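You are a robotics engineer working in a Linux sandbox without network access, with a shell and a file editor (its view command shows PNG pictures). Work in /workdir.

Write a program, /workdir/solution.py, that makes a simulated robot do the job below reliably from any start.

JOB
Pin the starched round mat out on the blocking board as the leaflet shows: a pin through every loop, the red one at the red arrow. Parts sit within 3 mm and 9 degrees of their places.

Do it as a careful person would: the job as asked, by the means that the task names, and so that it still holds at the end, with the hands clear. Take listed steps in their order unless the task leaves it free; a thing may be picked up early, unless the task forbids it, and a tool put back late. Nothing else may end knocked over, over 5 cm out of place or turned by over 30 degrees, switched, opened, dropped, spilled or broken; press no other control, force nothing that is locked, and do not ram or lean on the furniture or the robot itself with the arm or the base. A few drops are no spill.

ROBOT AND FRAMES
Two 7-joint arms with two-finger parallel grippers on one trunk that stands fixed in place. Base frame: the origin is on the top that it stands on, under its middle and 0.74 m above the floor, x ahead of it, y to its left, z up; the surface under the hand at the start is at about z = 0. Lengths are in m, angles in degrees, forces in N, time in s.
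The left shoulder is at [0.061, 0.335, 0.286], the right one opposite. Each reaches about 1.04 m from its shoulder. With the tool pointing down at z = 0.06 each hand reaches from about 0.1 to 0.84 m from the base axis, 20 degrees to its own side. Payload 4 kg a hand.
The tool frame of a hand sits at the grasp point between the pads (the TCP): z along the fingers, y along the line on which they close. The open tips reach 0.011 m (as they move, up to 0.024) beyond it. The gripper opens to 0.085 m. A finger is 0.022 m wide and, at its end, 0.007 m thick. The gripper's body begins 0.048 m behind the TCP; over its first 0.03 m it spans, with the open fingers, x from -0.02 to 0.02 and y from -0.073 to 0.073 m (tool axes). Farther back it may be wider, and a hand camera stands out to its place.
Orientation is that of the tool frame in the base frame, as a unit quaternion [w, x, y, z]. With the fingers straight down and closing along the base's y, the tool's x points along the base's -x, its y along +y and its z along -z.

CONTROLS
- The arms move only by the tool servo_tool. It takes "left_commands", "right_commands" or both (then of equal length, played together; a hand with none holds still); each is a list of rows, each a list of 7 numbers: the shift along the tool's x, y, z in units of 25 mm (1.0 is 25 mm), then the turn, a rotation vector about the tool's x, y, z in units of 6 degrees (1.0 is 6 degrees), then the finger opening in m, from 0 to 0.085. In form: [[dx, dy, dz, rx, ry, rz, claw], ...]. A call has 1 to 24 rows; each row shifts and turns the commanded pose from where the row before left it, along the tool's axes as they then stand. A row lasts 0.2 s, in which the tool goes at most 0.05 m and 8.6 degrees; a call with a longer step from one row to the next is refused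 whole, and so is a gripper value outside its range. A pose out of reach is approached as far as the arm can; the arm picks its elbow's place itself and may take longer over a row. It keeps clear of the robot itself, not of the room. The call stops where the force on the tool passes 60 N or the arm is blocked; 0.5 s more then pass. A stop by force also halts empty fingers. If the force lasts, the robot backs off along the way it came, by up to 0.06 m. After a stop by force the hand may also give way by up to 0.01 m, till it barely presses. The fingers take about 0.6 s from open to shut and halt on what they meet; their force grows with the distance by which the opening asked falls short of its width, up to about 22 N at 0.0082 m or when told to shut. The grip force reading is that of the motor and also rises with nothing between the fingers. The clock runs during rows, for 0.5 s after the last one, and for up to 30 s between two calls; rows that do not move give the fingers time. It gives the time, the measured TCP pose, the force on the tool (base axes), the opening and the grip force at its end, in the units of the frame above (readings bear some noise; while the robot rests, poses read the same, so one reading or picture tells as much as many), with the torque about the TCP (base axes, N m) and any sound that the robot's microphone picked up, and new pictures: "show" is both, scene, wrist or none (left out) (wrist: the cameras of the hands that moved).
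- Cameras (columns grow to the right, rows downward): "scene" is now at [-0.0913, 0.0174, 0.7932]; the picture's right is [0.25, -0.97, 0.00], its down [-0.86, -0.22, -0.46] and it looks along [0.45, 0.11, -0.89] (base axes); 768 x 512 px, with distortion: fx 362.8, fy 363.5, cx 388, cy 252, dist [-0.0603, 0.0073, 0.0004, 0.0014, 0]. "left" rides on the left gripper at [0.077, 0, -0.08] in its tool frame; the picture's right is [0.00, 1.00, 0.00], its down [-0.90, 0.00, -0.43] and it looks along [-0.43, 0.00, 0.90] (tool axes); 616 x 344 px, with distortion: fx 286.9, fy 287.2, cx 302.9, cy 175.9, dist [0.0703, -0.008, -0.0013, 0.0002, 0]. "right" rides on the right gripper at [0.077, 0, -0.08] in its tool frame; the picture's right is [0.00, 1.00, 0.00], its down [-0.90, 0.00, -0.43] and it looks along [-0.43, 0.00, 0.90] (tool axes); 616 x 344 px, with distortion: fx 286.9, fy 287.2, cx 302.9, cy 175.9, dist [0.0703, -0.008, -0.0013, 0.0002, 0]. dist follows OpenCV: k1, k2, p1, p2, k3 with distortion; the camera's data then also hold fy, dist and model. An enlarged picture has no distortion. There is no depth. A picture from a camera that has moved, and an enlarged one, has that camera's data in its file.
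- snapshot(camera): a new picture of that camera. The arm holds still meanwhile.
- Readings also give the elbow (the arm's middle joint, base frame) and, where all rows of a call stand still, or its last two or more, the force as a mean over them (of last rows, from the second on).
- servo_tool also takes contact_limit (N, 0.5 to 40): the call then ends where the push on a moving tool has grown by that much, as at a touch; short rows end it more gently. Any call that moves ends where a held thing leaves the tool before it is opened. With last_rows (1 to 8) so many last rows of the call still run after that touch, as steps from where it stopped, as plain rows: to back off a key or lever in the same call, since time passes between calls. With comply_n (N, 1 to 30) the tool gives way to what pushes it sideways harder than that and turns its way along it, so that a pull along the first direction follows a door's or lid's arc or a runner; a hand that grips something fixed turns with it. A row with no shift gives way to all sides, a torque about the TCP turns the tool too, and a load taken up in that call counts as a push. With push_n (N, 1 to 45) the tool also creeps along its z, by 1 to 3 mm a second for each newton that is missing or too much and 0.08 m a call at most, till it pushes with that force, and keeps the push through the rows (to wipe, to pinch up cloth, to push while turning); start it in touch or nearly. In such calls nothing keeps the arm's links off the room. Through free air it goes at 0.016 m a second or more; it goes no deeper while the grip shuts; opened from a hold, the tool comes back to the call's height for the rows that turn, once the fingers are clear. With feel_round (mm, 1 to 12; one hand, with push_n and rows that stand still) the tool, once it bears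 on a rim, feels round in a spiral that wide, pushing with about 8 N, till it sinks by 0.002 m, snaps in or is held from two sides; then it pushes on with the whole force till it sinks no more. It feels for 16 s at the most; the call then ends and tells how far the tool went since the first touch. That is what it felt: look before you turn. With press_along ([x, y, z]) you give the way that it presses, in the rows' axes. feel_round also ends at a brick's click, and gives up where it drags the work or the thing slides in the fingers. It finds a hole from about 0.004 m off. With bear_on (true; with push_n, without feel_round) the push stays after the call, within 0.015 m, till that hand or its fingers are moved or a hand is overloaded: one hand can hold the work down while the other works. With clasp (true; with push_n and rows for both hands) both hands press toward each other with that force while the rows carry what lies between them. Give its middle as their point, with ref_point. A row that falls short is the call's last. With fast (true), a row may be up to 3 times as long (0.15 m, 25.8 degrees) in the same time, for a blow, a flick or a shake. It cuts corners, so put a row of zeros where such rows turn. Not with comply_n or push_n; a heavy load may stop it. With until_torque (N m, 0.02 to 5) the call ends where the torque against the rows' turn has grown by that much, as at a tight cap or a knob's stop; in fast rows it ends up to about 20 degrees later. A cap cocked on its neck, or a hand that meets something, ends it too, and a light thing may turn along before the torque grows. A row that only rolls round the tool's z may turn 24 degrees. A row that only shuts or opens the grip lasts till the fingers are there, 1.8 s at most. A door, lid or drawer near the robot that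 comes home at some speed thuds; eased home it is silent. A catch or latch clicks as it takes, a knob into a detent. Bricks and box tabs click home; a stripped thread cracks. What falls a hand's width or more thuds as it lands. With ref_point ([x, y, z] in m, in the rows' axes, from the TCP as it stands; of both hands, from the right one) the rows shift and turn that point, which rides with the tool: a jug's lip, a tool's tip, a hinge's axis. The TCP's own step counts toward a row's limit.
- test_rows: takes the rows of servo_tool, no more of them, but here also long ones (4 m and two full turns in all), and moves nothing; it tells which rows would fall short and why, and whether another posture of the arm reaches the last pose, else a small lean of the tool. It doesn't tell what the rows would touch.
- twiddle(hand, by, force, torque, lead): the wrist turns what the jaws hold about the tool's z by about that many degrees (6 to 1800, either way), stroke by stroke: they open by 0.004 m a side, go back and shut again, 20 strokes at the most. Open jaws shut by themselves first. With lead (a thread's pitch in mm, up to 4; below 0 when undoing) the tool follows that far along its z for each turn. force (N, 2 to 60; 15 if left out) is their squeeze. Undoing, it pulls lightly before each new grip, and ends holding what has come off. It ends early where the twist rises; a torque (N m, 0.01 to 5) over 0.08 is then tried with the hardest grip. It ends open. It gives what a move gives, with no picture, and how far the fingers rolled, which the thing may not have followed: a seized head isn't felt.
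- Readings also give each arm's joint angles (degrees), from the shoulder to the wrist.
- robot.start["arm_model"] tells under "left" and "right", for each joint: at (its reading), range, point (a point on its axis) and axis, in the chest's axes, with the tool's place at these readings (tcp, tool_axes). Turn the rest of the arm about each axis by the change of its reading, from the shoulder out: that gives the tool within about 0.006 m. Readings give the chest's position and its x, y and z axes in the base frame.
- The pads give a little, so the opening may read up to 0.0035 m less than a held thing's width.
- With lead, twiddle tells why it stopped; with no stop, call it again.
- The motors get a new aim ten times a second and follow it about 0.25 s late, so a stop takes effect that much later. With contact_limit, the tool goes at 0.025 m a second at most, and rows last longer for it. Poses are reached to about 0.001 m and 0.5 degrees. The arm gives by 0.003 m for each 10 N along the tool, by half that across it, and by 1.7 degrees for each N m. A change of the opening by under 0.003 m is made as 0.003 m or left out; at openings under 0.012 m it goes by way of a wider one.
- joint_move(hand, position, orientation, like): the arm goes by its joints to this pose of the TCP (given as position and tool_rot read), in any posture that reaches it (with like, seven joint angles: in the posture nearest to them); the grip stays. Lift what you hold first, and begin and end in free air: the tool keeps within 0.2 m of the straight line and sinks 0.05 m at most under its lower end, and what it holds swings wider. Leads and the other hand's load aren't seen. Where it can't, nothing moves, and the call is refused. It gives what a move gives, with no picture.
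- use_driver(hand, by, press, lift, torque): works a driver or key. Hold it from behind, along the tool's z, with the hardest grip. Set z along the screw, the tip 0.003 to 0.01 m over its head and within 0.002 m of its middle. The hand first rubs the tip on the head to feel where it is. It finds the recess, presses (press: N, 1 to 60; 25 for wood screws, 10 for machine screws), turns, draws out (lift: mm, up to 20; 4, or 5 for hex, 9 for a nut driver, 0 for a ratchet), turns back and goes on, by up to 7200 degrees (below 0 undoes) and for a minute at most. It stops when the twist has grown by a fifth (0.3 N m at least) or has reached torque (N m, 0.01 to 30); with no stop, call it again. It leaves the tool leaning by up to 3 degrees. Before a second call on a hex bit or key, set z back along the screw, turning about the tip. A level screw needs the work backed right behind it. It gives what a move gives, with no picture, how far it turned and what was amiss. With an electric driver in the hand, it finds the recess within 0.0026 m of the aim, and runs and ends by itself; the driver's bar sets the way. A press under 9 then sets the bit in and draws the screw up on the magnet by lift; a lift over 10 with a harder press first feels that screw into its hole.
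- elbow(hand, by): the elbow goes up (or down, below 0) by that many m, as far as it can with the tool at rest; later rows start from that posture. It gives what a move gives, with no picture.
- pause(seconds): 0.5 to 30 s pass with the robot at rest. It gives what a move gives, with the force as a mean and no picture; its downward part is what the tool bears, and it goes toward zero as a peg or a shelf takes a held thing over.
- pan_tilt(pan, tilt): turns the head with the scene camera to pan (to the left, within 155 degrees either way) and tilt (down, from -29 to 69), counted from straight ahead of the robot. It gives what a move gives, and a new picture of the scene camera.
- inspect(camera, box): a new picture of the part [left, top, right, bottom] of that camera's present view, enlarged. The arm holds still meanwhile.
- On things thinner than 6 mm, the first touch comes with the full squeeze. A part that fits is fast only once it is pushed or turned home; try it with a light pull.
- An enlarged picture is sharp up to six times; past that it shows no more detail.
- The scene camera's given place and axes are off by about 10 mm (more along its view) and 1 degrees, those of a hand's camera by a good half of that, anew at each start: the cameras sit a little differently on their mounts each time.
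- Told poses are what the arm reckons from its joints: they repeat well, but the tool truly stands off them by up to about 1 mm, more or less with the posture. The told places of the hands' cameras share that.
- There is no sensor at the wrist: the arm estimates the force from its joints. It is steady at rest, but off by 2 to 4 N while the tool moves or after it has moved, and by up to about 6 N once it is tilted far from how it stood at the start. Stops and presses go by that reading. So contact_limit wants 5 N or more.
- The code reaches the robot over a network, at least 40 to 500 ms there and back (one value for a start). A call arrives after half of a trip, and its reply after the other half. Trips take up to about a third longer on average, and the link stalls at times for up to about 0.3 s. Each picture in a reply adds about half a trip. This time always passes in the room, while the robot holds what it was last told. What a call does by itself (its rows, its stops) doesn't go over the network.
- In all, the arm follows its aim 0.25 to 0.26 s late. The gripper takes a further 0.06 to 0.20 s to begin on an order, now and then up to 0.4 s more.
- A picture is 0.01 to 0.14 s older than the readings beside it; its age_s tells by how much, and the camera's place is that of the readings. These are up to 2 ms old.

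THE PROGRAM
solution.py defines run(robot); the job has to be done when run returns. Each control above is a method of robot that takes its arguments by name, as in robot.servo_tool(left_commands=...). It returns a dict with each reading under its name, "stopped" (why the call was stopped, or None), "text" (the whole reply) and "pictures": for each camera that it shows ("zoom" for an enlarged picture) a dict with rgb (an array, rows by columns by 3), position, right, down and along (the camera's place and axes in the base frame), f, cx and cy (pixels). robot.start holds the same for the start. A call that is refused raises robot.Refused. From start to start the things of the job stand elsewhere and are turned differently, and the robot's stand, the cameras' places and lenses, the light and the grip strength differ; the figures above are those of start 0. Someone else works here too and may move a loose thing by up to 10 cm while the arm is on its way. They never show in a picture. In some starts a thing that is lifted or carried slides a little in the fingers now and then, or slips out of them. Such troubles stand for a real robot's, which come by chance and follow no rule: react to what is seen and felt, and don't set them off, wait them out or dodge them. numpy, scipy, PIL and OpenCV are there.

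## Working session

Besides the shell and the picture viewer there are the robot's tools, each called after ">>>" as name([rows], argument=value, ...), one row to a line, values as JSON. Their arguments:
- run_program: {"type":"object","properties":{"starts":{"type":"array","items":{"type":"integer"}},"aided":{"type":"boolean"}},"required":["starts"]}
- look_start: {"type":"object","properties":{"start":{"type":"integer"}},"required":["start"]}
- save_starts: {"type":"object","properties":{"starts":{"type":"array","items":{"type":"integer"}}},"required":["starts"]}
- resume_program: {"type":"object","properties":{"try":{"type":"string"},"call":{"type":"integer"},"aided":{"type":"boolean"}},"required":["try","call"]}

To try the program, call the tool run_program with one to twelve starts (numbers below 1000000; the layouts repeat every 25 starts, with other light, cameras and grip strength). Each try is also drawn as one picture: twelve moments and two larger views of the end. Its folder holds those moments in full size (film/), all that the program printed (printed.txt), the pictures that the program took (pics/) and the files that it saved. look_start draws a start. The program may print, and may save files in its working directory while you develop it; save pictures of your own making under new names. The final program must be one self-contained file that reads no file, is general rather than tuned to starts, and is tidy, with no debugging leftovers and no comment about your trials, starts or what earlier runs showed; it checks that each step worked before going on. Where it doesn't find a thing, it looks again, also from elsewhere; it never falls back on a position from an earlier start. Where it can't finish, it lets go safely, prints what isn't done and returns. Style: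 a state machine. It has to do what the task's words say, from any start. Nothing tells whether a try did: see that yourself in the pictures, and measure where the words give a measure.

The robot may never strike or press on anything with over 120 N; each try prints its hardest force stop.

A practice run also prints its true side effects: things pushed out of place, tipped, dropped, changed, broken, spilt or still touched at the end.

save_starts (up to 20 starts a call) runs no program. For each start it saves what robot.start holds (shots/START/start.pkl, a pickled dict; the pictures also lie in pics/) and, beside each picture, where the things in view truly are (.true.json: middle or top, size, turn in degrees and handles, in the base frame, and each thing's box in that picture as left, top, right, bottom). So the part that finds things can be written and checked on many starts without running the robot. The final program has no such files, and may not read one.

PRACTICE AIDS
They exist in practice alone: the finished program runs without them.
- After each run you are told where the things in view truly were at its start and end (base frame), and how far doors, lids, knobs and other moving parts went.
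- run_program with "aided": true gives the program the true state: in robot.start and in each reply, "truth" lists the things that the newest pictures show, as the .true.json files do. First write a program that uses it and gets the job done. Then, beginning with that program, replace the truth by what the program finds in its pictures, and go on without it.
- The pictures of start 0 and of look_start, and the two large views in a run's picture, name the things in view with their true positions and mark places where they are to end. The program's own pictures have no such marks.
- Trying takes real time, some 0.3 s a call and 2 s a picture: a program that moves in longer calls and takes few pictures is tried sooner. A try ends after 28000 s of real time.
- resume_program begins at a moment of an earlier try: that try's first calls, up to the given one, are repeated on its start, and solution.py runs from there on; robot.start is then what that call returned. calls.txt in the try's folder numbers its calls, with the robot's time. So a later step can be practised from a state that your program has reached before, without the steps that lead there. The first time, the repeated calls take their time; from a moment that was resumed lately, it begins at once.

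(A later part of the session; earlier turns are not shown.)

```bash
cd /workdir && ls && wc -l src/*.py && cat build.sh && cat src/10_geometry.py src/20_kinematics.py src/30_view.py
```

```text
base.py
build.sh
colstat.py
dev_a.py
dev_rec.py
dev_trace.py
mont.py
pics
replay.py
runs
shots
sol.py
solution.py
src
start0
t_dims.py
t_room.py
tools.py
truths.py
  170 src/10_geometry.py
  119 src/20_kinematics.py
  119 src/30_view.py
  125 src/40_room.py
  109 src/45_calib.py
  256 src/50_parts.py
    4 src/55_held.py
  108 src/60_world.py
  242 src/70_arm.py
  218 src/75_plans.py
  480 src/80_job.py
 1950 total
#!/bin/bash
cd /workdir; cat src/[0-9]*.py > sol.py; cp sol.py solution.py
if [ -n "$1" ]; then for f in "$@"; do cat $f >> solution.py; done; fi
"""Pins a starched round mat out on a blocking board, in the order that the leaflet shows.

One arm does the work while the other stays parked. The cameras are first calibrated on the
board's holes. The mat is carried by one of its loops. A lying pin is gripped with the hand
leaning one way and set with the hand leaning the other way, which stands it upright; a pin
that cannot be gripped like that is first laid down on a free part of the table.
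"""
import contextlib
import functools
import itertools
from dataclasses import dataclass

import cv2
import numpy as np
from scipy.optimize import least_squares, minimize
from scipy.spatial.transform import Rotation

# Sizes of the things, in m.
BOARD_SIDE, BOARD_TOP = 0.26, 0.02
OUTER_RING, INNER_RING, HOLE_RADIUS, LOOPS = 0.104, 0.068, 0.0024, 10
MAT_RADIUS, MAT_THICK = 0.0974, 0.004
LOOP_RADIUS, YARN_RADIUS = 0.0064, 0.0019
BLOCK_SIZE, BLOCK_TOP = (0.205, 0.08), 0.02
STAND_RADIUS, STAND_TOP = 0.08, 0.046
LEAFLET_WIDTH, LEAFLET_DEPTH, LEAFLET_TOP = 0.42, 0.15, 0.265
HEAD_RADIUS, HEAD_HALF, SHAFT_RADIUS, PIN_TIP = 0.007, 0.0105, 0.002, 0.0275
FINGER_HALF, FINGER_TIP = 0.011, 0.024
MAT_TOP = BOARD_TOP + MAT_THICK
HEAD_IN_BLOCK, HEAD_IN_BOARD = 0.0325, 0.034

# The leaflet's steps 3 to 6: holes counted round the ring from the red arrow, with their pins.
PIN_ORDER = [(0, "red")] + [(hole, "blue") for hole in (5, 2, 7, 3, 8, 1, 6, 4, 9)]

UP = np.array([0.0, 0.0, 1.0])


class Setback(Exception):
    """A step did not work; the state machine looks again and retries."""


# ---------------------------------------------------------------- geometry

def turn(axis, degrees):
    return Rotation.from_euler(axis, degrees, degrees=True).as_matrix()


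def pose(rotation, position):
    matrix = np.eye(4)
    matrix[:3, :3], matrix[:3, 3] = rotation, position
    return matrix


def nudge(six):
    """The pose of a shift (first three numbers) and a rotation vector (last three)."""
    return pose(Rotation.from_rotvec(six[3:6]).as_matrix(), six[:3])


def shifted(frame, shift):
    return pose(frame[:3, :3], frame[:3, 3] + shift)


def apply(frame, points):
    return np.asarray(points) @ frame[:3, :3].T + frame[:3, 3]


def inverse(frame):
    return pose(frame[:3, :3].T, -frame[:3, :3].T @ frame[:3, 3])


def length(vectors):
    return np.linalg.norm(vectors, axis=-1)


def unit(vectors):
    return vectors / np.maximum(length(vectors), 1e-12)[..., None]


def heading(degrees):
    """Level unit vectors at these bearings."""
    angle = np.radians(degrees)
    return np.stack([np.cos(angle), np.sin(angle), 0 * angle], -1)


def bearing(vector):
    return np.degrees(np.arctan2(vector[..., 1], vector[..., 0]))


def wrap(degrees, period=360):
    return (degrees + period / 2) % period - period / 2


def angle_between(a, b):
    return np.degrees(np.arccos(np.clip(a @ b, -1, 1)))


def at_height(point, z):
    return np.array([point[0], point[1], z])


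def level_pose(point, yaw, z):
    return pose(turn("z", yaw), at_height(point, z))


def pose_gap(a, b):
    """Distance and angle between two poses."""
    return (length(a[:3, 3] - b[:3, 3]),
            np.degrees(Rotation.from_matrix(a[:3, :3].T @ b[:3, :3]).magnitude()))


def blend(a, b, share):
    swing = Rotation.from_matrix(a[:3, :3].T @ b[:3, :3]).as_rotvec()
    return pose(a[:3, :3] @ Rotation.from_rotvec(swing * share).as_matrix(),
                a[:3, 3] + share * (b[:3, 3] - a[:3, 3]))


def hand_rotation(azimuth, lean):
    """Fingers down, camera on the side of azimuth; lean swings the tips toward that side."""
    return turn("z", azimuth + 180) @ np.diag([-1.0, 1.0, -1.0]) @ turn("y", lean)


def pose_through(rotation, tool_point, target):
    """The tool pose with this rotation that brings a point of the tool to the target."""
    return pose(rotation, target - rotation @ tool_point)


def ring(radius):
    return radius * heading(np.arange(LOOPS) * 360 / LOOPS)


def grid(centre, half, step):
    """A level square of points; rows run along y and columns along x."""
    count = int(round(half / step))
    x, y = np.meshgrid(*[np.arange(-count, count + 1) * step] * 2)
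    return np.stack([x, y, 0 * x], -1) + centre


def segment_distance(points, a, b):
    along = np.clip((points - a) @ (b - a) / ((b - a) @ (b - a)), 0, 1)
    return length(points - a - along[..., None] * (b - a))


def outside(*excesses):
    """Signed distance to a solid, from the signed distances to its faces."""
    excesses = np.stack(excesses)
    return np.sqrt((np.maximum(excesses, 0) ** 2).sum(0)) + np.minimum(excesses.max(0), 0)


def slab_distance(points, top, size):
    """Signed distance to a rectangular slab whose top face has the given pose."""
    local = apply(inverse(top), points)
    return outside(abs(local[..., 0]) - size[0] / 2, abs(local[..., 1]) - size[1] / 2,
                   local[..., 2])


@dataclass(eq=False)
class Pin:
    """A pin: the middle of its head and, once known, the direction from there to its tip."""
    colour: str
    head: np.ndarray
    axis: np.ndarray = None
    tries: int = 0

    @property
    def tip(self):
        return self.head + PIN_TIP * self.axis

    def moved(self, frame):
        return Pin(self.colour, apply(frame, self.head), frame[:3, :3] @ self.axis, self.tries)


# ---------------------------------------------------------------- the robot's shape

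def finger_points(opening):
    """Points on the outline of the two finger pads, in the tool frame."""
    inner = opening / 2
    return np.array([(x, side * y, z) for side in (-1, 1)
                     for x in np.linspace(-FINGER_HALF, FINGER_HALF, 4)
                     for y in (inner, inner + 0.007)
                     for z in (FINGER_TIP, 0.014, 0.0)])


def hand_spheres(opening):
    """Spheres (x, y, z, radius) that cover the hand behind its pads, in the tool frame."""
    inner = opening / 2
    spheres = [(0, 0, z, 0.044) for z in (-0.115, -0.145, -0.175, -0.205, -0.235)]
    spheres += [(0, 0, -0.27, 0.05), (0, 0, -0.065, 0.025), (0.082, 0, -0.102, 0.024)]
    for side in (-1, 1):
        spheres += [(0, side * (inner + 0.007), z, 0.0075) for z in (0.011, 0.002, -0.008)]
        spheres += [(0, side * (inner + 0.014), -0.03, 0.02),
                    (0, side * (0.03 + 0.55 * inner), -0.05, 0.021),
                    (0, side * (0.047 + 0.2 * inner), -0.072, 0.018),
                    (-0.044, side * 0.008, -0.096, 0.015), (-0.044, side * 0.008, -0.114, 0.015),
                    (0.058, side * 0.025, -0.155, 0.028)]
    return np.array(spheres)


class Kinematics:
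    """One arm's joint geometry, brought to the base frame and to all joints at zero."""

    def __init__(self, model, chest):
        self.limits = np.array(model["range"], float)
        self.axes = unit(np.array(model["axis"]) @ chest[:3, :3].T)
        self.points = apply(chest, model["point"])
        self.tool_at_zero = chest @ pose(np.array(model["tool_axes"]).T, model["tcp"])
        links = self.links(-np.array(model["at"]))
        self.axes = np.array([link[:3, :3] @ axis for link, axis in zip(links, self.axes)])
        self.points = np.array([apply(link, point) for link, point in zip(links, self.points)])
        self.tool_at_zero = links[-1] @ self.tool_at_zero
        self.shoulder = self.points[1]

    def links(self, joints):
        """How each of the seven links is displaced at these joint angles."""
        angles = np.radians(joints)
        steps = np.tile(np.eye(4), angles.shape + (1, 1))
        turns = Rotation.from_rotvec((angles[..., None] * self.axes).reshape(-1, 3))
        steps[..., :3, :3] = turns.as_matrix().reshape(angles.shape + (3, 3))
        steps[..., :3, 3] = self.points - (steps[..., :3, :3] @ self.points[..., None])[..., 0]
        for i in range(1, 7):
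            steps[..., i, :, :] = steps[..., i - 1, :, :] @ steps[..., i, :, :]
        return steps

    def joint_places(self, links):
        return (links[..., :3, :3] @ self.points[..., None])[..., 0] + links[..., :3, 3]

    def tool(self, joints):
        return self.links(joints)[..., 6, :, :] @ self.tool_at_zero

    def limb_points(self, joints):
        """Points along the middle of the upper arm and the forearm."""
        places = self.joint_places(self.links(joints))
        share = np.linspace(0, 1, 8)[1:, None]
        return np.concatenate([places[..., [a], :] * (1 - share) + places[..., [b], :] * share
                               for a, b in ((1, 3), (3, 5))], -2)

    def spheres(self, joints, opening):
        """Spheres that cover the whole arm from its foot to its fingers."""
        foot = [(*self.points[0, :2], z, 0.05) for z in np.linspace(0.02, self.shoulder[2], 8)]
        limbs = np.c_[self.limb_points(joints), np.full(14, 0.06)]
        pads = finger_points(opening)
        hand = np.r_[hand_spheres(opening), np.c_[pads, np.full(len(pads), 0.003)]]
        return np.r_[foot, limbs, np.c_[apply(self.tool(joints), hand[:, :3]), hand[:, 3]]]

    def margin(self, joints):
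        """Degrees left to the nearest joint limit."""
        return np.minimum(joints - self.limits[:, 0], self.limits[:, 1] - joints).min(-1)

    def refine(self, joints, target, steps=5):
        """Pulls rows of joint angles onto a tool pose; also tells which rows got there."""
        joints = np.array(joints, float)
        for _ in range(steps):
            links = self.links(joints)
            tool = links[:, 6] @ self.tool_at_zero
            swing = Rotation.from_matrix(target[:3, :3] @ tool[:, :3, :3].transpose(0, 2, 1))
            error = np.c_[target[:3, 3] - tool[:, :3, 3], 0.3 * swing.as_rotvec()]
            axes = (links[..., :3, :3] @ self.axes[..., None])[..., 0]
            levers = tool[:, None, :3, 3] - self.joint_places(links)
            effect = np.concatenate([np.cross(axes, levers), 0.3 * axes], -1)
            normal = effect.transpose(0, 2, 1) @ effect + 1e-4 * np.eye(6)
            joints += np.degrees(effect @ np.linalg.solve(normal, error[..., None]))[..., 0]
        return joints, length(error) < 0.001

    def postures(self, target):
        """Joint angles with the elbow up that reach a tool pose."""
        upper, fore = length(self.points[[3, 5]] - self.points[[1, 3]])
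        wrist = apply(target @ inverse(self.tool_at_zero), self.points[5]) - self.shoulder
        cosine = (wrist @ wrist - upper ** 2 - fore ** 2) / (2 * upper * fore)
        reach, seeds = np.hypot(*wrist[:2]), []
        bend = np.arccos(np.clip(cosine, -1, 1))
        for twist in np.radians([0, -30, 30, -60, 60]):
            ahead, aside = fore * np.sin(bend) * np.cos(twist), fore * np.sin(bend) * np.sin(twist)
            if not -0.85 < cosine < 0.97 or abs(aside) > 0.95 * reach:
                continue
            pan = np.arctan2(wrist[1], wrist[0]) - np.arcsin(aside / reach)
            lift = (np.arctan2(np.sqrt(reach ** 2 - aside ** 2), wrist[2])
                    - np.arctan2(ahead, upper + fore * cosine))
            forearm = (Rotation.from_euler("ZYZ", [pan, lift, twist])
                       * Rotation.from_euler("Y", bend)).as_matrix()
            rest = forearm.T @ target[:3, :3] @ self.tool_at_zero[:3, :3].T
            roll, spin = np.arctan2(rest[1, 2], rest[0, 2]), np.arctan2(rest[2, 1], -rest[2, 0])
            nod = np.arccos(np.clip(rest[2, 2], -1, 1))
            seeds += [(pan, lift, twist, bend, roll, nod, spin),
                      (pan, lift, twist, bend, roll + np.pi, -nod, spin + np.pi)]
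        if not seeds:
            return np.zeros((0, 7))
        senses = np.sign(self.axes[np.arange(7), [2, 1, 2, 1, 2, 1, 2]])
        joints, reached = self.refine(wrap(np.degrees(seeds)) * senses, target)
        return joints[reached & (self.margin(joints) > 3)]


# ---------------------------------------------------------------- pictures

# Hue (degrees) and strength of each colour in the plane of log(red/green) and log(blue/green).
COLOURS = {"wood": (-71, -55, 0.45, 1.1), "block": (-54, -36, 0.42, 0.95),
           "yellow": (-85, -71, 0.8, 3), "brown": (-40, -20, 0.75, 3),
           "red": (-19, 3, 0.8, 5), "pink": (6, 35, 0.6, 5), "blue": (100, 170, 0.22, 5)}


def camera_pose(picture):
    axes = np.array([picture["right"], picture["down"], picture["along"]]).T
    return pose(Rotation.from_matrix(axes).as_matrix(), picture["position"])


class View:
    """A picture with its camera; the robot's spheres mark the parts that it hides."""

    def __init__(self, picture, correction, robot_spheres=()):
        self.rgb = np.asarray(picture["rgb"], np.float32)
        self.told = camera_pose(picture)
        self.frame = self.told @ correction
        self.focal = np.array([picture["f"], picture.get("fy", picture["f"])], float)
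        self.middle = np.array([picture["cx"], picture["cy"]], float)
        self.distortion = np.array(picture.get("dist", np.zeros(5)), float)
        self.size = np.array(self.rgb.shape[1::-1])
        self.logs = np.log(cv2.GaussianBlur(self.rgb, (0, 0), 0.7) + 4)
        self.warmth = self.logs[..., 0] - self.logs[..., 1]
        self.blueness = self.logs[..., 2] - self.logs[..., 1]
        self.hue = np.degrees(np.arctan2(self.blueness, self.warmth))
        self.strength = np.hypot(self.warmth, self.blueness)
        self.light = self.logs[..., :2].mean(-1)
        self.open = self.not_behind(robot_spheres)

    @property
    def eye(self):
        return self.frame[:3, 3]

    def not_behind(self, spheres):
        u, v = np.meshgrid(*[np.linspace(0, n - 1, n // 3) for n in self.size])
        rays, seen = self.rays(np.stack([u, v], -1)), np.ones(u.shape, np.float32)
        for *centre, radius in spheres:
            way = np.array(centre) - self.eye
            if length(way) > radius:
                seen[rays @ way > np.sqrt(way @ way - radius ** 2)] = 0
        return cv2.resize(seen, tuple(self.size), interpolation=cv2.INTER_NEAREST)

    def project(self, points):
        local = apply(inverse(self.frame), points)
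        depth = np.maximum(local[..., 2], 1e-3)
        x, y = np.clip(local[..., 0] / depth, -2, 2), np.clip(local[..., 1] / depth, -2, 2)
        k1, k2, p1, p2, k3 = self.distortion
        r2 = x * x + y * y
        gain = 1 + r2 * (k1 + r2 * (k2 + r2 * k3))
        bent = np.stack([x * gain + 2 * p1 * x * y + p2 * (r2 + 2 * x * x),
                         y * gain + p1 * (r2 + 2 * y * y) + 2 * p2 * x * y], -1)
        return bent * self.focal + self.middle

    def rays(self, pixels):
        plain = (np.asarray(pixels, float) - self.middle) / self.focal
        if self.distortion.any() and plain.size:
            plain = cv2.undistortPoints(plain.reshape(-1, 1, 2), np.eye(3),
                                        self.distortion).reshape(plain.shape)
        local = np.concatenate([plain, np.ones(plain.shape[:-1] + (1,))], -1)
        return unit(local) @ self.frame[:3, :3].T

    def on_level(self, pixels, z):
        rays = self.rays(pixels)
        return self.eye + rays * (z - self.eye[2]) / np.minimum(rays[..., 2:], -1e-3)

    def pixel_size(self, point):
        return apply(inverse(self.frame), point)[2] / self.focal[0]

    def sample(self, image, points):
        """An image's values where these points appear; zero outside the picture."""
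        pixels = self.project(points).astype(np.float32)
        flat = pixels.reshape(-1, 2)
        padded = np.r_[flat, np.zeros((-len(flat) % 1024, 2), np.float32)].reshape(-1, 1024, 2)
        values = cv2.remap(np.asarray(image, np.float32), padded, None, cv2.INTER_LINEAR)
        channels = image.shape[2:]
        return values.reshape((-1,) + channels)[:len(flat)].reshape(pixels.shape[:-1] + channels)

    def sees(self, points):
        return self.sample(self.open, points) > 0.99

    def mask(self, *colours):
        found = np.zeros(self.hue.shape, bool)
        for low, high, weak, strong in map(COLOURS.get, colours):
            found |= ((self.hue > low) & (self.hue < high)
                      & (self.strength > weak) & (self.strength < strong))
        return found

    def outline(self, mask):
        """Pixels along the border of a mask, except where the border is not the thing's own."""
        fine = cv2.resize(cv2.GaussianBlur(mask.astype(np.float32), (0, 0), 0.7), None,
                          fx=3, fy=3, interpolation=cv2.INTER_LINEAR)
        lines, _ = cv2.findContours((fine > 0.42).astype(np.uint8), cv2.RETR_LIST,
                                    cv2.CHAIN_APPROX_NONE)
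        pixels = np.concatenate([line[::3, 0] for line in lines] + [np.zeros((0, 2), int)])
        free = cv2.erode(self.open, np.ones((5, 5)), borderValue=0)
        return (pixels[free[pixels[:, 1] // 3, pixels[:, 0] // 3] > 0] - 1) / 3


def thinned(items, count):
    return items[::len(items) // count + 1]


def opened(mask, size):
    shape = cv2.getStructuringElement(cv2.MORPH_ELLIPSE, (int(size) | 1,) * 2)
    return cv2.morphologyEx(mask.astype(np.uint8), cv2.MORPH_OPEN, shape)


def peak(scores):
    return np.unravel_index(np.argmax(scores), scores.shape)


def robust(misses):
    """Residuals for a least-squares fit in which outliers count for little."""
    return np.sign(misses) * np.sqrt(np.log1p(misses ** 2))
```

```bash
cd /workdir && cat src/40_room.py src/45_calib.py
```

```text
# ---------------------------------------------------------------- finding the large things

AREA_MIDDLE, AREA_HALF = (0.35, 0.15), 0.75


def votes(views, points, colours, neutral=()):
    """+1 where the points show one of the colours, -1 where not, 0 where they are hidden."""
    total = 0
    for view in views:
        vote = np.where(view.mask(*colours), 1.0, -1.0) * ~view.mask(*neutral) * view.open
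        total = total + view.sample(vote, points)
    return np.clip(total, -1, 1).astype(np.float32)


def find_slab(views, colour, size, z, near=AREA_MIDDLE, within=AREA_HALF, neutral=()):
    """The pose of the top face of a level rectangle of this colour, or None."""
    best, yaws = None, np.arange(0, 90 if size[0] == size[1] else 180, 4.0)
    for step in (0.005, 0.0015):
        points = grid(at_height(near, z), within, step)
        field = votes(views, points, [colour], neutral)
        patch = grid(np.zeros(3), np.hypot(*size) / 2 + 0.02, step)
        found = []
        for yaw in yaws:
            excess = (abs(patch @ turn("z", yaw))[..., :2] - np.array(size) / 2).max(-1)
            shape = (excess < 0) - 1.0 * ((excess >= 0) & (excess < 0.012))
            scores = cv2.filter2D(field, -1, shape / abs(shape).sum(),
                                  borderType=cv2.BORDER_CONSTANT)
            found.append((scores.max(), yaw, points[peak(scores)]))
        best, yaw, near = max(found, key=lambda entry: entry[0])
        within, yaws = np.hypot(*size) / 2 + 0.03, yaw + np.arange(-4, 4.1, 0.5)
    return level_pose(near, yaw, z) if best > 0.3 else None


def find_board(views):
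    """The rough pose of the board's top, its x toward the red arrow, and whether that showed."""
    board = find_slab(views, "wood", (BOARD_SIDE, BOARD_SIDE), BOARD_TOP,
                      neutral=("pink", "brown", "yellow", "red"))
    if board is None:
        return None, False
    sides = [board @ pose(turn("z", 90 * k), 0) for k in range(4)]
    patch = grid(np.array([BOARD_SIDE / 2 - 0.005, 0, 0]), 0.01, 0.002)
    redness = [max(view.sample(view.mask("red") * view.open, apply(side, patch)).mean()
                   for view in views) for side in sides]
    second, first = np.sort(redness)[-2:]
    return sides[int(np.argmax(redness))], first > 0.15 and first > 1.5 * second


def find_mat_roughly(views, z):
    """The middle of the mat if it lies at about this height, or None."""
    points = grid(at_height(AREA_MIDDLE, z), AREA_HALF, 0.004)
    radius = length(grid(np.zeros(3), MAT_RADIUS, 0.004)) / MAT_RADIUS
    scores = 0
    for colour, low, high in (("yellow", 0, 0.42), ("brown", 0.52, 0.72), ("pink", 0.8, 1)):
        shape = 1.0 * ((radius >= low) & (radius < high))
        scores = scores + cv2.filter2D(votes(views, points, [colour]), -1, shape / shape.sum())
    return points[peak(scores)] if scores.max() > 0.8 else None


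def table_mask(view, board):
    """Where the picture has the colour of the bare table round the board."""
    around = apply(board, grid(-BOARD_TOP * UP, 0.25, 0.01))
    plain = view.sees(around) & (view.sample(view.strength, around) < 0.25)
    if plain.sum() < 50:
        return np.zeros(view.hue.shape, bool)
    warmth, blueness = [cv2.GaussianBlur(layer, (0, 0), 1.0) for layer in
                        (view.warmth, view.blueness)]
    usual = [np.percentile(view.sample(layer, around)[plain], share)
             for layer, share in ((warmth, 35), (blueness, 50), (view.light, 50))]
    return ((abs(warmth - usual[0] + 0.02) < 0.07) & (abs(blueness - usual[1]) < 0.12)
            & (view.light - usual[2] < 0.35) & (view.light - usual[2] > -0.8))


def find_walls(view, board):
    """The walls along the table's far and left edges, as (outward direction, distance)."""
    points = grid(at_height(AREA_MIDDLE, 0), AREA_HALF + 0.1, 0.004)
    table = view.sample(table_mask(view, board) * view.open, points)
    plain = view.sees(points) & (view.sample(view.strength, points) < 0.45)
    plain = cv2.erode(plain.astype(np.uint8), np.ones((7, 7))) > 0
    tone = cv2.GaussianBlur(view.sample(view.light + 3 * view.warmth, points), (0, 0), 1.2)
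    rise = np.stack(np.gradient(tone)[::-1] + (0 * tone,), -1)
    rim = plain & (length(rise) > 0.02) & (cv2.blur(table, (9, 9)) > 0.15)
    rim_points, rise, surface = points[rim], rise[rim], points[opened(table > 0.5, 15) > 0]
    if len(rim_points) < 100:
        return None
    bins = np.arange(-1.5, 1.5, 0.002)

    def edge(direction):
        """The line with the clearest step from table to wall and little table beyond it."""
        weights = np.minimum(length(rise), 0.12) * (unit(rise) @ direction > 0.9)
        steps = np.histogram(rim_points @ direction, bins, weights=weights)[0]
        beyond = np.cumsum(np.histogram(surface @ direction, bins)[0][::-1])[::-1]
        scores = np.convolve(steps, np.hanning(9), "same") * (beyond < 0.06 * len(surface))
        return scores.max(), bins[np.argmax(scores)] + 0.001

    yaw = max(np.arange(-60, 30, 0.5),
              key=lambda yaw: sum(edge(heading(yaw + side))[0] for side in (0, 90, 180)))
    return [(heading(yaw + side), edge(heading(yaw + side))[1]) for side in (0, 90)]


def find_leaflet(view, board, far_wall):
    """The pose of the middle of the leaflet's lower edge, with x toward the wall behind it."""
    toward, distance = far_wall
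    slope = unit(np.array([LEAFLET_DEPTH, 0, LEAFLET_TOP]))
    across = np.array([0.0, 1.0, 0.0])
    rim = [(y * across, slope) for y in np.linspace(-0.2, 0.2, 21)]
    rim += [(side * LEAFLET_WIDTH / 2 * across + up * slope, -side * across)
            for side in (-1, 1) for up in np.linspace(0.015, 0.14, 10)]
    edge, inward = map(np.array, zip(*rim))
    table = table_mask(view, board)
    paper = cv2.GaussianBlur(((view.strength < 0.4) & ~table) * view.open, (0, 0), 0.8)
    other = cv2.GaussianBlur((table | view.mask("wood")) * view.open, (0, 0), 0.8)
    near = at_height(board[:3, 3] + toward * (distance - 0.2 - board[:3, 3] @ toward), 0)
    yaw, score = bearing(toward), 0
    for half, step, spread, inset in ((0.26, 0.008, 12, 0.009), (0.016, 0.002, 3, 0.004)):
        places, found = grid(near, half, step), []
        for trial in yaw + np.linspace(-spread, spread, 13):
            inner, outer = [places[:, :, None] + (edge + way * inset * inward) @ turn("z", trial).T
                            for way in (1, -1)]
            scores = (view.sample(paper, inner) * view.sample(other, outer)
                      - 0.5 * view.sample(other, inner)).mean(-1)
            found.append((scores.max(), trial, places[peak(scores)]))
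        score, yaw, near = max(found, key=lambda entry: entry[0])
    return level_pose(near, yaw, 0) if score > 0.15 else None


# ---------------------------------------------------------------- holes and calibration

def dark_spots(view, near, half):
    """Places of hole-like spots on the plane of the board's top."""
    step = 0.0004
    points = grid(at_height(near, BOARD_TOP), half, step)
    light = view.sample(view.light, points)
    radius = length(grid(np.zeros(3), 0.0052, step))
    core, collar = [shape / shape.sum() for shape in
                    (radius < 0.0018, (radius > 0.0036) & (radius < 0.0052))]
    surround = cv2.filter2D(light, -1, collar)
    depth = surround - cv2.filter2D(light, -1, core)
    on_wood = cv2.filter2D(view.sample(view.mask("wood"), points), -1, collar) > 0.85
    spots = []
    for row, column in np.argwhere((depth > 0.45) & on_wood
                                   & (depth == cv2.dilate(depth, np.ones((15, 15))))):
        patch = grid(points[row, column], 0.0036, 0.00015)
        shade = np.exp(view.sample(view.light, patch) - surround[row, column])
        weights = np.clip((0.8 - shade) / 0.2, 0, 1)[..., None]
        spots.append((patch * weights).sum((0, 1)) / weights.sum())
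    return np.array(spots).reshape(-1, 3)


def match_holes(view, board):
    """Holes of the board (in its own frame) with the pixels where this view shows them."""
    pattern = np.r_[ring(OUTER_RING), ring(INNER_RING)]
    spots = dark_spots(view, board[:3, 3], 0.14)
    best, misses = 0, np.ones((len(pattern), len(spots)))
    for scale in np.arange(0.88, 1.13, 0.02):
        offsets = spots[None] - apply(board, scale * pattern)[:, None]
        for shift in offsets[length(offsets) < 0.05]:
            score = np.exp(-(length(offsets - shift) / 0.005) ** 2).sum()
            if score > best:
                best, misses = score, length(offsets - shift)
    hole, spot = np.nonzero(misses < 0.007)
    return pattern[hole], view.project(spots[spot])


def calibrate(views, board, mount_doubt, board_doubt):
    """A camera's offset on its mount and the board's pose that best explain the holes seen.

    Returns both and the remaining error in m, or None if too few holes show.
    """
    sightings = [(view, *match_holes(view, board)) for view in views]
    sightings = [(view, holes, view.rays(pixels) @ view.frame[:3, :3])
                 for view, holes, pixels in sightings if len(holes) >= 8]
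    if len(sightings) < min(len(views), 3):
        return None

    def placed(values):
        return board @ nudge([values[6], values[7], 0, 0, 0, values[8]])

    def misses(values):
        found = []
        for view, holes, rays in sightings:
            local = apply(inverse(view.told @ nudge(values)) @ placed(values), holes)
            found.append((local - rays * length(local)[:, None]).ravel())
        return np.concatenate(found)

    doubt = np.r_[[mount_doubt] * 3, [2 * mount_doubt] * 3, [board_doubt] * 2, 5 * board_doubt]
    fit = least_squares(lambda values: np.r_[misses(values) / 0.0003, values / doubt],
                        np.zeros(9), loss="soft_l1", x_scale=0.01)
    return nudge(fit.x), placed(fit.x), np.median(length(misses(fit.x).reshape(-1, 3)))


def fit_board(view, board):
    """Fits the board's edges; gives its pose, or None if too little of them shows."""
    rays = view.rays(thinned(view.outline(opened(view.mask("wood"), 3)), 1500))
    normals = heading(np.arange(4) * 90.0)

    def excess(values):
        frame = board @ nudge([values[0], values[1], 0, 0, 0, values[2]])
        eye, ways = apply(inverse(frame), view.eye), rays @ frame[:3, :3]
        heights = np.where(normals @ eye < BOARD_SIDE / 2, 0, -BOARD_TOP)
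        return normals @ eye + ways @ normals.T * (heights - eye[2]) / ways[:, 2:] - BOARD_SIDE / 2

    values = np.zeros(3)
    rays = rays[abs(excess(values).max(1)) < 0.01]
    if len(rays) < 60:
        return None
    for scale in (0.003, 0.0006):
        values = least_squares(lambda v: robust(excess(v).max(1) / scale), values, x_scale=0.01).x
    hits = (abs(excess(values)) < 0.0012).sum(0)
    if min(hits[0] + hits[2], hits[1] + hits[3]) < 20:
        return None
    return board @ nudge([values[0], values[1], 0, 0, 0, values[2]])


def find_hole(view, near):
    """The middle of a hole that shows through a loop of the mat, or None."""
    step = 0.0001
    points = grid(near, 0.011, step)
    yarn = cv2.dilate(opened(view.mask("pink", "red") & (view.blueness > -0.1), 5), np.ones((3, 3)))
    bare = view.sample(view.open * (yarn == 0), points)
    light = view.sample(view.light, points)
    wood = view.sample(view.mask("wood"), points) > 0.5
    if wood.mean() < 0.05:
        return None
    radius = length(grid(np.zeros(3), HOLE_RADIUS + 0.001, step)) - HOLE_RADIUS
    means, shares = [], []
    for band in ((radius > -0.001) & (radius < 0), (radius > 0) & (radius < 0.0007)):
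        shares.append(cv2.filter2D(bare, -1, band / band.sum()))
        means.append(cv2.filter2D(bare * np.exp(light - np.median(light[wood])), -1,
                                  band / band.sum()) / (shares[-1] + 1e-3))
    scores = ((means[1] - means[0]) * (np.min(shares, 0) > 0.35) * (means[0] < 0.6)
              * (length(points - near) < 0.007))
    return points[peak(scores)] if scores.max() > 0.12 else None
```

```bash
cd /workdir && cat src/50_parts.py src/55_held.py src/60_world.py
```

```text
# ---------------------------------------------------------------- the mat

def mat_misses(mat, eye, rays):
    """How far rays pass from the outline of the mat's disc and from that of its loops."""
    eye, rays = apply(inverse(mat), eye), rays @ mat[:3, :3]
    slant = rays[:, :2] / rays[:, 2:]
    points = eye[:2] - slant * eye[2]
    disc = length(points) - MAT_RADIUS - MAT_THICK / 2 * abs((unit(points) * slant).sum(1))
    nearest = np.round(bearing(points) * LOOPS / 360).astype(int) % LOOPS
    offsets = points - ring(OUTER_RING)[nearest, :2]
    yarn = YARN_RADIUS * np.hypot(1, (unit(offsets) * slant).sum(1))
    return disc, abs(length(offsets) - LOOP_RADIUS) - yarn


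def fit_mat(view, rays, guess, doubt, scales=(0.002, 0.0005), loops=True):
    """Fits the mat to rays along its outline; gives its pose and the share of rays explained."""
    def misses(values):
        disc, loop = mat_misses(guess @ nudge(values), view.eye, rays)
        return np.minimum(disc, loop) if loops else disc

    values = np.zeros(6)
    for scale in scales:
        values = least_squares(lambda v: np.r_[robust(misses(v) / scale), v / doubt], values,
                               x_scale=[0.01] * 3 + [0.1] * 3, max_nfev=40).x
    return guess @ nudge(values), np.mean(abs(misses(values)) < 0.0008)


def mat_rays(view):
    """Rays along the outer border of the mat's pink rim and loops."""
    pink = view.mask("pink")
    _, labels, stats, _ = cv2.connectedComponentsWithStats(pink.astype(np.uint8))
    pixels = view.outline(pink & (stats[labels, cv2.CC_STAT_AREA] > 800))
    inner = cv2.dilate(opened(view.mask("brown"), 9), np.ones((15, 15)))
    column, row = np.round(pixels).astype(int).T
    return view.rays(thinned(pixels[inner[row, column] == 0], 900))


def find_mat(view, near):
    """The mat's pose (middle of its thickness, x through a loop), however it lies, or None."""
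    rays = mat_rays(view)
    if len(rays) < 200:
        return None
    doubt, found = np.array([0.1, 0.1, 0.1, 0.3, 0.3, 1]), []
    for tilt in [np.zeros(3), *(0.25 * heading(np.arange(4) * 90.0))]:
        disc, _ = fit_mat(view, rays, nudge(np.r_[near, tilt]), doubt * [1, 1, 1, 0.03, 0.03, 1],
                          (0.01, 0.002), loops=False)
        turned = [disc @ pose(turn("z", yaw), 0) for yaw in range(-18, 18)]
        guess = min(turned, key=lambda mat: np.minimum(
            abs(np.minimum(*mat_misses(mat, view.eye, rays))), 0.004).sum())
        found.append(fit_mat(view, rays, guess, doubt))
        if found[-1][1] > 0.9:
            break
    mat, share = max(found, key=lambda entry: entry[1])
    for level in np.array([0, BOARD_TOP, STAND_TOP]) + MAT_THICK / 2:
        if abs(apply(mat, ring(OUTER_RING))[:, 2] - level).max() < 0.004:
            mat, share = fit_mat(view, rays, level_pose(mat[:3, 3], bearing(mat[:3, 0]), level),
                                 doubt * [1, 1, 1e-5, 1e-5, 1e-5, 1])
    return mat if share > 0.6 else None


def mat_error(mat, board):
    """The largest distance from a loop to its hole."""
    loops = apply(inverse(board) @ mat, ring(OUTER_RING)) - MAT_THICK / 2 * UP
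    return length(loops[:, None] - ring(OUTER_RING)).min(1).max()


# ---------------------------------------------------------------- the pins

# The head as three convex parts, each a list of circles: (place toward the tip, radius) in mm.
HEAD_PARTS = ([(10.5, 7), (8.4, 7), (6.4, 6)], [(6.5, 6), (-5.3, 6)],
              [(-5.2, 6), (-7.8, 7), (-10.5, 6.3)])


def across(axis):
    """Two unit vectors at right angles to an axis and to each other."""
    first = unit(np.cross(axis, np.eye(3)[np.argmin(abs(axis))]))
    return np.array([first, np.cross(axis, first)])


def head_hulls(view, pin):
    """The outlines in the picture of the three parts of a pin's head."""
    circle = heading(np.arange(0, 360, 12))[:, :2] @ across(pin.axis)
    hulls = []
    for part in HEAD_PARTS:
        place, radius = 0.001 * np.array(part).T[..., None, None]
        pixels = view.project((pin.head + place * pin.axis + radius * circle).reshape(-1, 3))
        hulls.append(pixels[cv2.convexHull(pixels.astype(np.float32), returnPoints=False)[:, 0]])
    return hulls


def head_misses(view, pin, pixels):
    """How far (m) pixels lie outside the outline of a pin's head."""
    found = []
    for hull in head_hulls(view, pin):
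        normals = unit((np.roll(hull, -1, 0) - hull)[:, ::-1] * [1, -1])
        found.append((pixels @ normals.T - (hull * normals).sum(1)).max(1))
    return np.min(found, 0) * view.pixel_size(pin.head)


def head_area(view, pin, margin=0.0):
    """A mask of the part of the picture that a pin's head covers."""
    area = np.zeros(view.hue.shape, np.uint8)
    if view.pixel_size(pin.head) * view.focal[0] > 0.03:
        for hull in head_hulls(view, pin):
            corners = np.round(hull).astype(np.int32)
            cv2.fillConvexPoly(area, corners, 1)
            cv2.polylines(area, [corners], True, 1, int(2 * margin / view.pixel_size(pin.head)) + 1)
    return area > 0


def pin_mask(view, colour, near):
    """Where the picture has a pin's colour, without highlights and thin fringes."""
    mask = opened(view.mask(colour), 3)
    lines, _ = cv2.findContours(mask, cv2.RETR_LIST, cv2.CHAIN_APPROX_SIMPLE)
    pixel = view.pixel_size(near)
    for line in lines:
        if cv2.contourArea(line) * pixel ** 2 < 1e-4:
            cv2.drawContours(mask, [line], 0, 1, cv2.FILLED)
    solid = cv2.dilate(opened(mask, 0.005 / pixel), np.ones((int(0.003 / pixel) | 1,) * 2))
    return (mask & solid) > 0


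def fit_pin(sightings, guess, height_doubt, tilt_doubt):
    """Fits a head to outlines, given as (view, pixels); gives the pin and how well it fits."""
    upright = abs(guess.axis[2]) > 0.9
    aside = across(guess.axis)[0] if upright else unit(np.cross(UP, guess.axis))
    swings = np.array([aside, np.cross(guess.axis, aside)])
    doubt = np.array([0.02, 0.02, height_doubt, tilt_doubt if upright else 1, tilt_doubt])

    def trial(values):
        return Pin(guess.colour, guess.head + values[:3], unit(guess.axis + values[3:] @ swings))

    values = np.zeros(5)
    for reach, scale in ((0.005, 0.0015), (0.0015, 0.0003)):
        near = [(view, thinned(pixels[abs(head_misses(view, trial(values), pixels)) < reach], 90))
                for view, pixels in sightings]
        values = least_squares(lambda v: np.concatenate(
            [robust(head_misses(view, trial(v), pixels) / scale) for view, pixels in near]
            + [v / doubt]), values, x_scale=[0.001] * 3 + [0.1] * 2, max_nfev=20).x
    pin = trial(values)
    return pin, min(outline_share(view, pin, pixels) for view, pixels in sightings)


def outline_share(view, pin, pixels):
    """The share of the way round a pin's head along which the pixels follow its outline."""
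    slack = max(0.00035, view.pixel_size(pin.head))
    close = pixels[abs(head_misses(view, pin, pixels)) < slack]
    return len(np.unique(bearing(close - view.project(pin.head)) // 6)) / 60


def shaft_contrast(view, pin):
    """How clearly a shaft shows where this pin would have it."""
    aside = unit(np.cross(pin.axis, pin.head - view.eye))
    line = pin.head + np.linspace(0.014, 0.023, 12)[:, None] * pin.axis
    steps = [length((view.sample(view.logs, line + side * 0.0011 * aside)
                     - view.sample(view.logs, line + side * 0.003 * aside)).mean(0))
             for side in (-1, 1)]
    return min(min(steps) + 0.15 * max(steps), 0.4) * view.sees(line).mean()


def guess_pins(view, colour, blob, support):
    """The lying and the upright pin that cover a patch of colour best."""
    pixels = thinned(np.argwhere(blob)[:, ::-1], 400)
    middle = pixels.mean(0)
    lying = support(view.on_level(middle, 0.027)) + HEAD_RADIUS
    guesses = []
    for height, axes in ((lying, heading(np.arange(0, 180, 15.0))), (HEAD_IN_BLOCK, [-UP])):
        found = []
        for axis in axes:
            corners = np.concatenate(head_hulls(view, Pin(colour, view.on_level(middle, height),
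                                                          axis))) - middle
            ways = heading(np.arange(0, 360, 15.0))[:, :2]
            extents = (corners @ ways.T).max(0)
            rim = ways * (extents / np.maximum(ways @ ways.T, 1e-3)).min(1)[:, None]
            inner, outer = [cv2.remap(blob.astype(np.float32),
                                      (pixels[:, None] + scale * rim).astype(np.float32), None,
                                      cv2.INTER_LINEAR).mean(1) for scale in (0.78, 1.15)]
            scores = inner - 0.5 * outer
            found.append((scores.max(), view.on_level(pixels[np.argmax(scores)], height), axis))
        guesses.append(Pin(colour, *max(found, key=lambda entry: entry[0])[1:]))
    return guesses


def resting_pin(view, colour, blob, support):
    """The pin, lying flat or standing in a hole, that a patch of colour shows, and its fit."""
    sightings = [(view, view.outline(blob))]
    lying, upright = guess_pins(view, colour, blob, support)
    either_way = [fit_pin(sightings, Pin(colour, lying.head, way * lying.axis), 1e-4, 0.004)
                  for way in (1, -1)]
    best = max(either_way, key=lambda fit: fit[1] + 2 * shaft_contrast(view, fit[0]))
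    return max(best, fit_pin(sightings, upright, 3e-4, 0.03), key=lambda fit: fit[1])


def pin_from_two_views(views, colour, near):
    """The pose of a pin that lies in any way at all, and how well it fits."""
    sightings, normal, moment = [], np.zeros((3, 3)), np.zeros(3)
    for view in views:
        mask = pin_mask(view, colour, near).astype(np.uint8)
        count, labels, _, middles = cv2.connectedComponentsWithStats(mask)
        if count < 2:
            return None, 0
        label = 1 + np.argmin(length(middles[1:] - view.project(near)))
        sightings.append((view, view.outline(labels == label)))
        ray = view.rays(middles[label])
        normal += np.eye(3) - np.outer(ray, ray)
        moment += view.eye - ray * (ray @ view.eye)
    head = np.linalg.solve(normal + 1e-4 * np.eye(3), moment + 1e-4 * near)
    axes = [UP, -UP] + [unit(heading(yaw) + rise * UP)
                        for yaw in range(0, 360, 60) for rise in (-0.6, 0.6)]
    return max((fit_pin(sightings, Pin(colour, head, axis), 0.02, 1) for axis in axes),
               key=lambda fit: fit[1] + max(shaft_contrast(view, fit[0]) for view in views) / 2)


def find_pins(view, world):
    """The loose pins in a picture; their axes too where it is close enough to tell."""
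    middle = view.on_level(view.size / 2, 0.01)
    excluded = np.zeros(view.hue.shape, np.uint8)
    half, edge = LEAFLET_WIDTH / 2, BOARD_SIDE / 2
    leaflet = [(0, -half, 0), (0, half, 0), (LEAFLET_DEPTH, half, LEAFLET_TOP),
               (LEAFLET_DEPTH, -half, LEAFLET_TOP)]
    arrow = [(edge + 0.002, -0.025, 0), (edge - 0.018, 0, 0), (edge + 0.002, 0.025, 0)]
    for corners in (apply(world.leaflet, leaflet), apply(world.board, arrow)):
        cv2.fillPoly(excluded, [view.project(corners).astype(np.int32)], 1)
    for pin in world.placed_pins():
        excluded[head_area(view, pin, 0.003)] = 1
    pins = []
    for colour in ("red", "blue"):
        mask = pin_mask(view, colour, middle) & (excluded == 0)
        count, labels = cv2.connectedComponents(mask.astype(np.uint8))
        for label in range(1, count):
            pins += pins_in_patch(view, colour, labels == label, world.support)
    return [pin for pin in pins
            if all(pin.head @ outward < distance for outward, distance in world.walls)]


def pins_in_patch(view, colour, blob, support):
    pins = []
    for _ in range(3):
        pixels = np.argwhere(blob)[:, ::-1]
        if len(pixels) < 12:
            break
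        raised = support(view.on_level(pixels.mean(0), 0.03)) > 0
        pin = Pin(colour, view.on_level(pixels.mean(0), 0.031 if raised else HEAD_RADIUS))
        pixel = view.pixel_size(pin.head)
        if not 6e-5 < len(pixels) * pixel ** 2 < 1.3e-3:
            break
        if pixel < 0.0005:
            fitted, share = resting_pin(view, colour, blob, support)
            pin = fitted if share > 0.62 else pin
        pins.append(pin)
        if pin.axis is None:
            break
        blob = opened(blob & ~head_area(view, pin), 0.003 / pixel) > 0
    return pins


def fit_held_pin(view, tool, held):
    return held


# ---------------------------------------------------------------- what the arm must avoid

class World:
    """What is known about the room and the things of the job."""

    def __init__(self):
        self.walls, self.leaflet, self.block, self.stand = [], None, None, None
        self.board, self.mat = None, None
        self.loose = []
        self.placed = {}
        self.trunk, self.other_arm, self.bare_table = None, None, None

    def hole(self, index):
        return apply(self.board, ring(OUTER_RING)[index])

    def placed_pins(self):
        return [Pin(colour, at_height(self.hole(index), HEAD_IN_BOARD), -UP)
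                for index, colour in self.placed.items()]

    def note_pins(self, view):
        """Brings the list of loose pins up to date with a picture; returns those seen in it."""
        unmatched, seen = list(self.loose), []
        for found in find_pins(view, self):
            ray = unit(found.head - view.eye)
            misses = {pin: length(np.cross(pin.head - view.eye, ray))
                      for pin in unmatched if pin.colour == found.colour}
            pin = min(misses, key=misses.get, default=None)
            if pin is None or misses[pin] > 0.014:
                pin = found
            else:
                unmatched.remove(pin)
                whole = view.sees(found.head + ring(0.014)).all()
                if found.axis is not None or whole and (pin.axis is None or misses[pin] > 0.005):
                    pin.head, pin.axis = found.head, found.axis
            seen.append(pin)
        self.loose = seen + [pin for pin in unmatched
                             if not view.sees(pin.head + ring(0.008)).all()
                             or pin.axis is not None
                             and view.sample(view.mask(pin.colour), pin.head) > 0.5
                             and all(length(pin.head - other.head) > 0.011 for other in seen)]
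        return seen

    def room_distance(self, points):
        """Distance to the walls with their fittings, the leaflet and the rest of the robot."""
        found = [segment_distance(points, *self.trunk) - 0.07]
        found += [distance - 0.006 - points @ outward for outward, distance in self.walls]
        (ahead, far), (aside, side) = self.walls
        found.append(outside(side - 0.085 - points @ aside, points @ ahead - (far - 0.69),
                             abs(points[..., 2] - 0.4) - 0.06))
        local = apply(inverse(self.leaflet), points)
        face = unit(np.array([-LEAFLET_TOP, 0, LEAFLET_DEPTH]))
        found.append(outside(local @ face, abs(local[..., 1]) - LEAFLET_WIDTH / 2,
                             local[..., 2] - LEAFLET_TOP) - 0.008)
        centres, radii = self.other_arm[:, :3], self.other_arm[:, 3]
        squares = ((points ** 2).sum(-1)[..., None] - 2 * points @ centres.T
                   + (centres ** 2).sum(-1))
        found.append((np.sqrt(np.maximum(squares, 0)) - radii).min(-1) - 0.03)
        return np.min(found, 0)

    def things_distance(self, points, ignore=()):
        """Distance to the things on the table, leaving out those named in ignore."""
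        found = [slab_distance(points, self.board, (BOARD_SIDE, BOARD_SIDE))
                 + ("board" in ignore)]
        if self.block is not None:
            found.append(slab_distance(points, self.block, BLOCK_SIZE))
        if self.stand is not None:
            found.append(outside(length((points - self.stand)[..., :2]) - STAND_RADIUS,
                                 points[..., 2] - STAND_TOP))
        if self.mat is not None and "mat" not in ignore:
            local = apply(inverse(self.mat), points)
            found.append(outside(length(local[..., :2]) - OUTER_RING - LOOP_RADIUS,
                                 local[..., 2] - MAT_THICK / 2))
        for pin in self.loose + self.placed_pins():
            if pin in ignore:
                continue
            if pin.axis is None:
                found.append(length(points - pin.head) - 0.014)
                continue
            found.append(segment_distance(points, pin.head - 0.006 * pin.axis,
                                          pin.head + 0.006 * pin.axis) - 0.0082)
            found.append(segment_distance(points, pin.head, pin.tip) - SHAFT_RADIUS)
        return np.min(found, 0)

    def clearance(self, tools, opening, ignore=(), load=None):
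        """Free room round the hand at these tool poses; load is points that the hand carries."""
        pads = finger_points(opening)
        spheres = np.r_[np.c_[pads, np.zeros(len(pads))], hand_spheres(opening)]
        if load is not None:
            spheres = np.r_[spheres, load]
        points = spheres[:, :3] @ np.swapaxes(tools[..., :3, :3], -1, -2) + tools[..., None, :3, 3]
        table = points[..., 2] + (np.arange(len(spheres)) < len(pads)) + (spheres[:, 2] > -0.01)
        nearest = np.min([table, self.room_distance(points),
                          self.things_distance(points, ignore)], 0)
        return (nearest - spheres[:, 3]).min(-1)

    def support(self, point, mat=True):
        """The height of the surface under a point."""
        heights = [0.0]
        if slab_distance(at_height(point, 0), self.board, (BOARD_SIDE, BOARD_SIDE)) < 0:
            heights.append(BOARD_TOP)
        if self.block is not None and slab_distance(at_height(point, 0), self.block,
                                                    BLOCK_SIZE) < 0:
            heights.append(BLOCK_TOP)
        if mat and self.mat is not None and length((point - self.mat[:3, 3])[:2]) < MAT_RADIUS:
            heights.append(self.mat[2, 3] + MAT_THICK / 2)
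        return max(heights)
```

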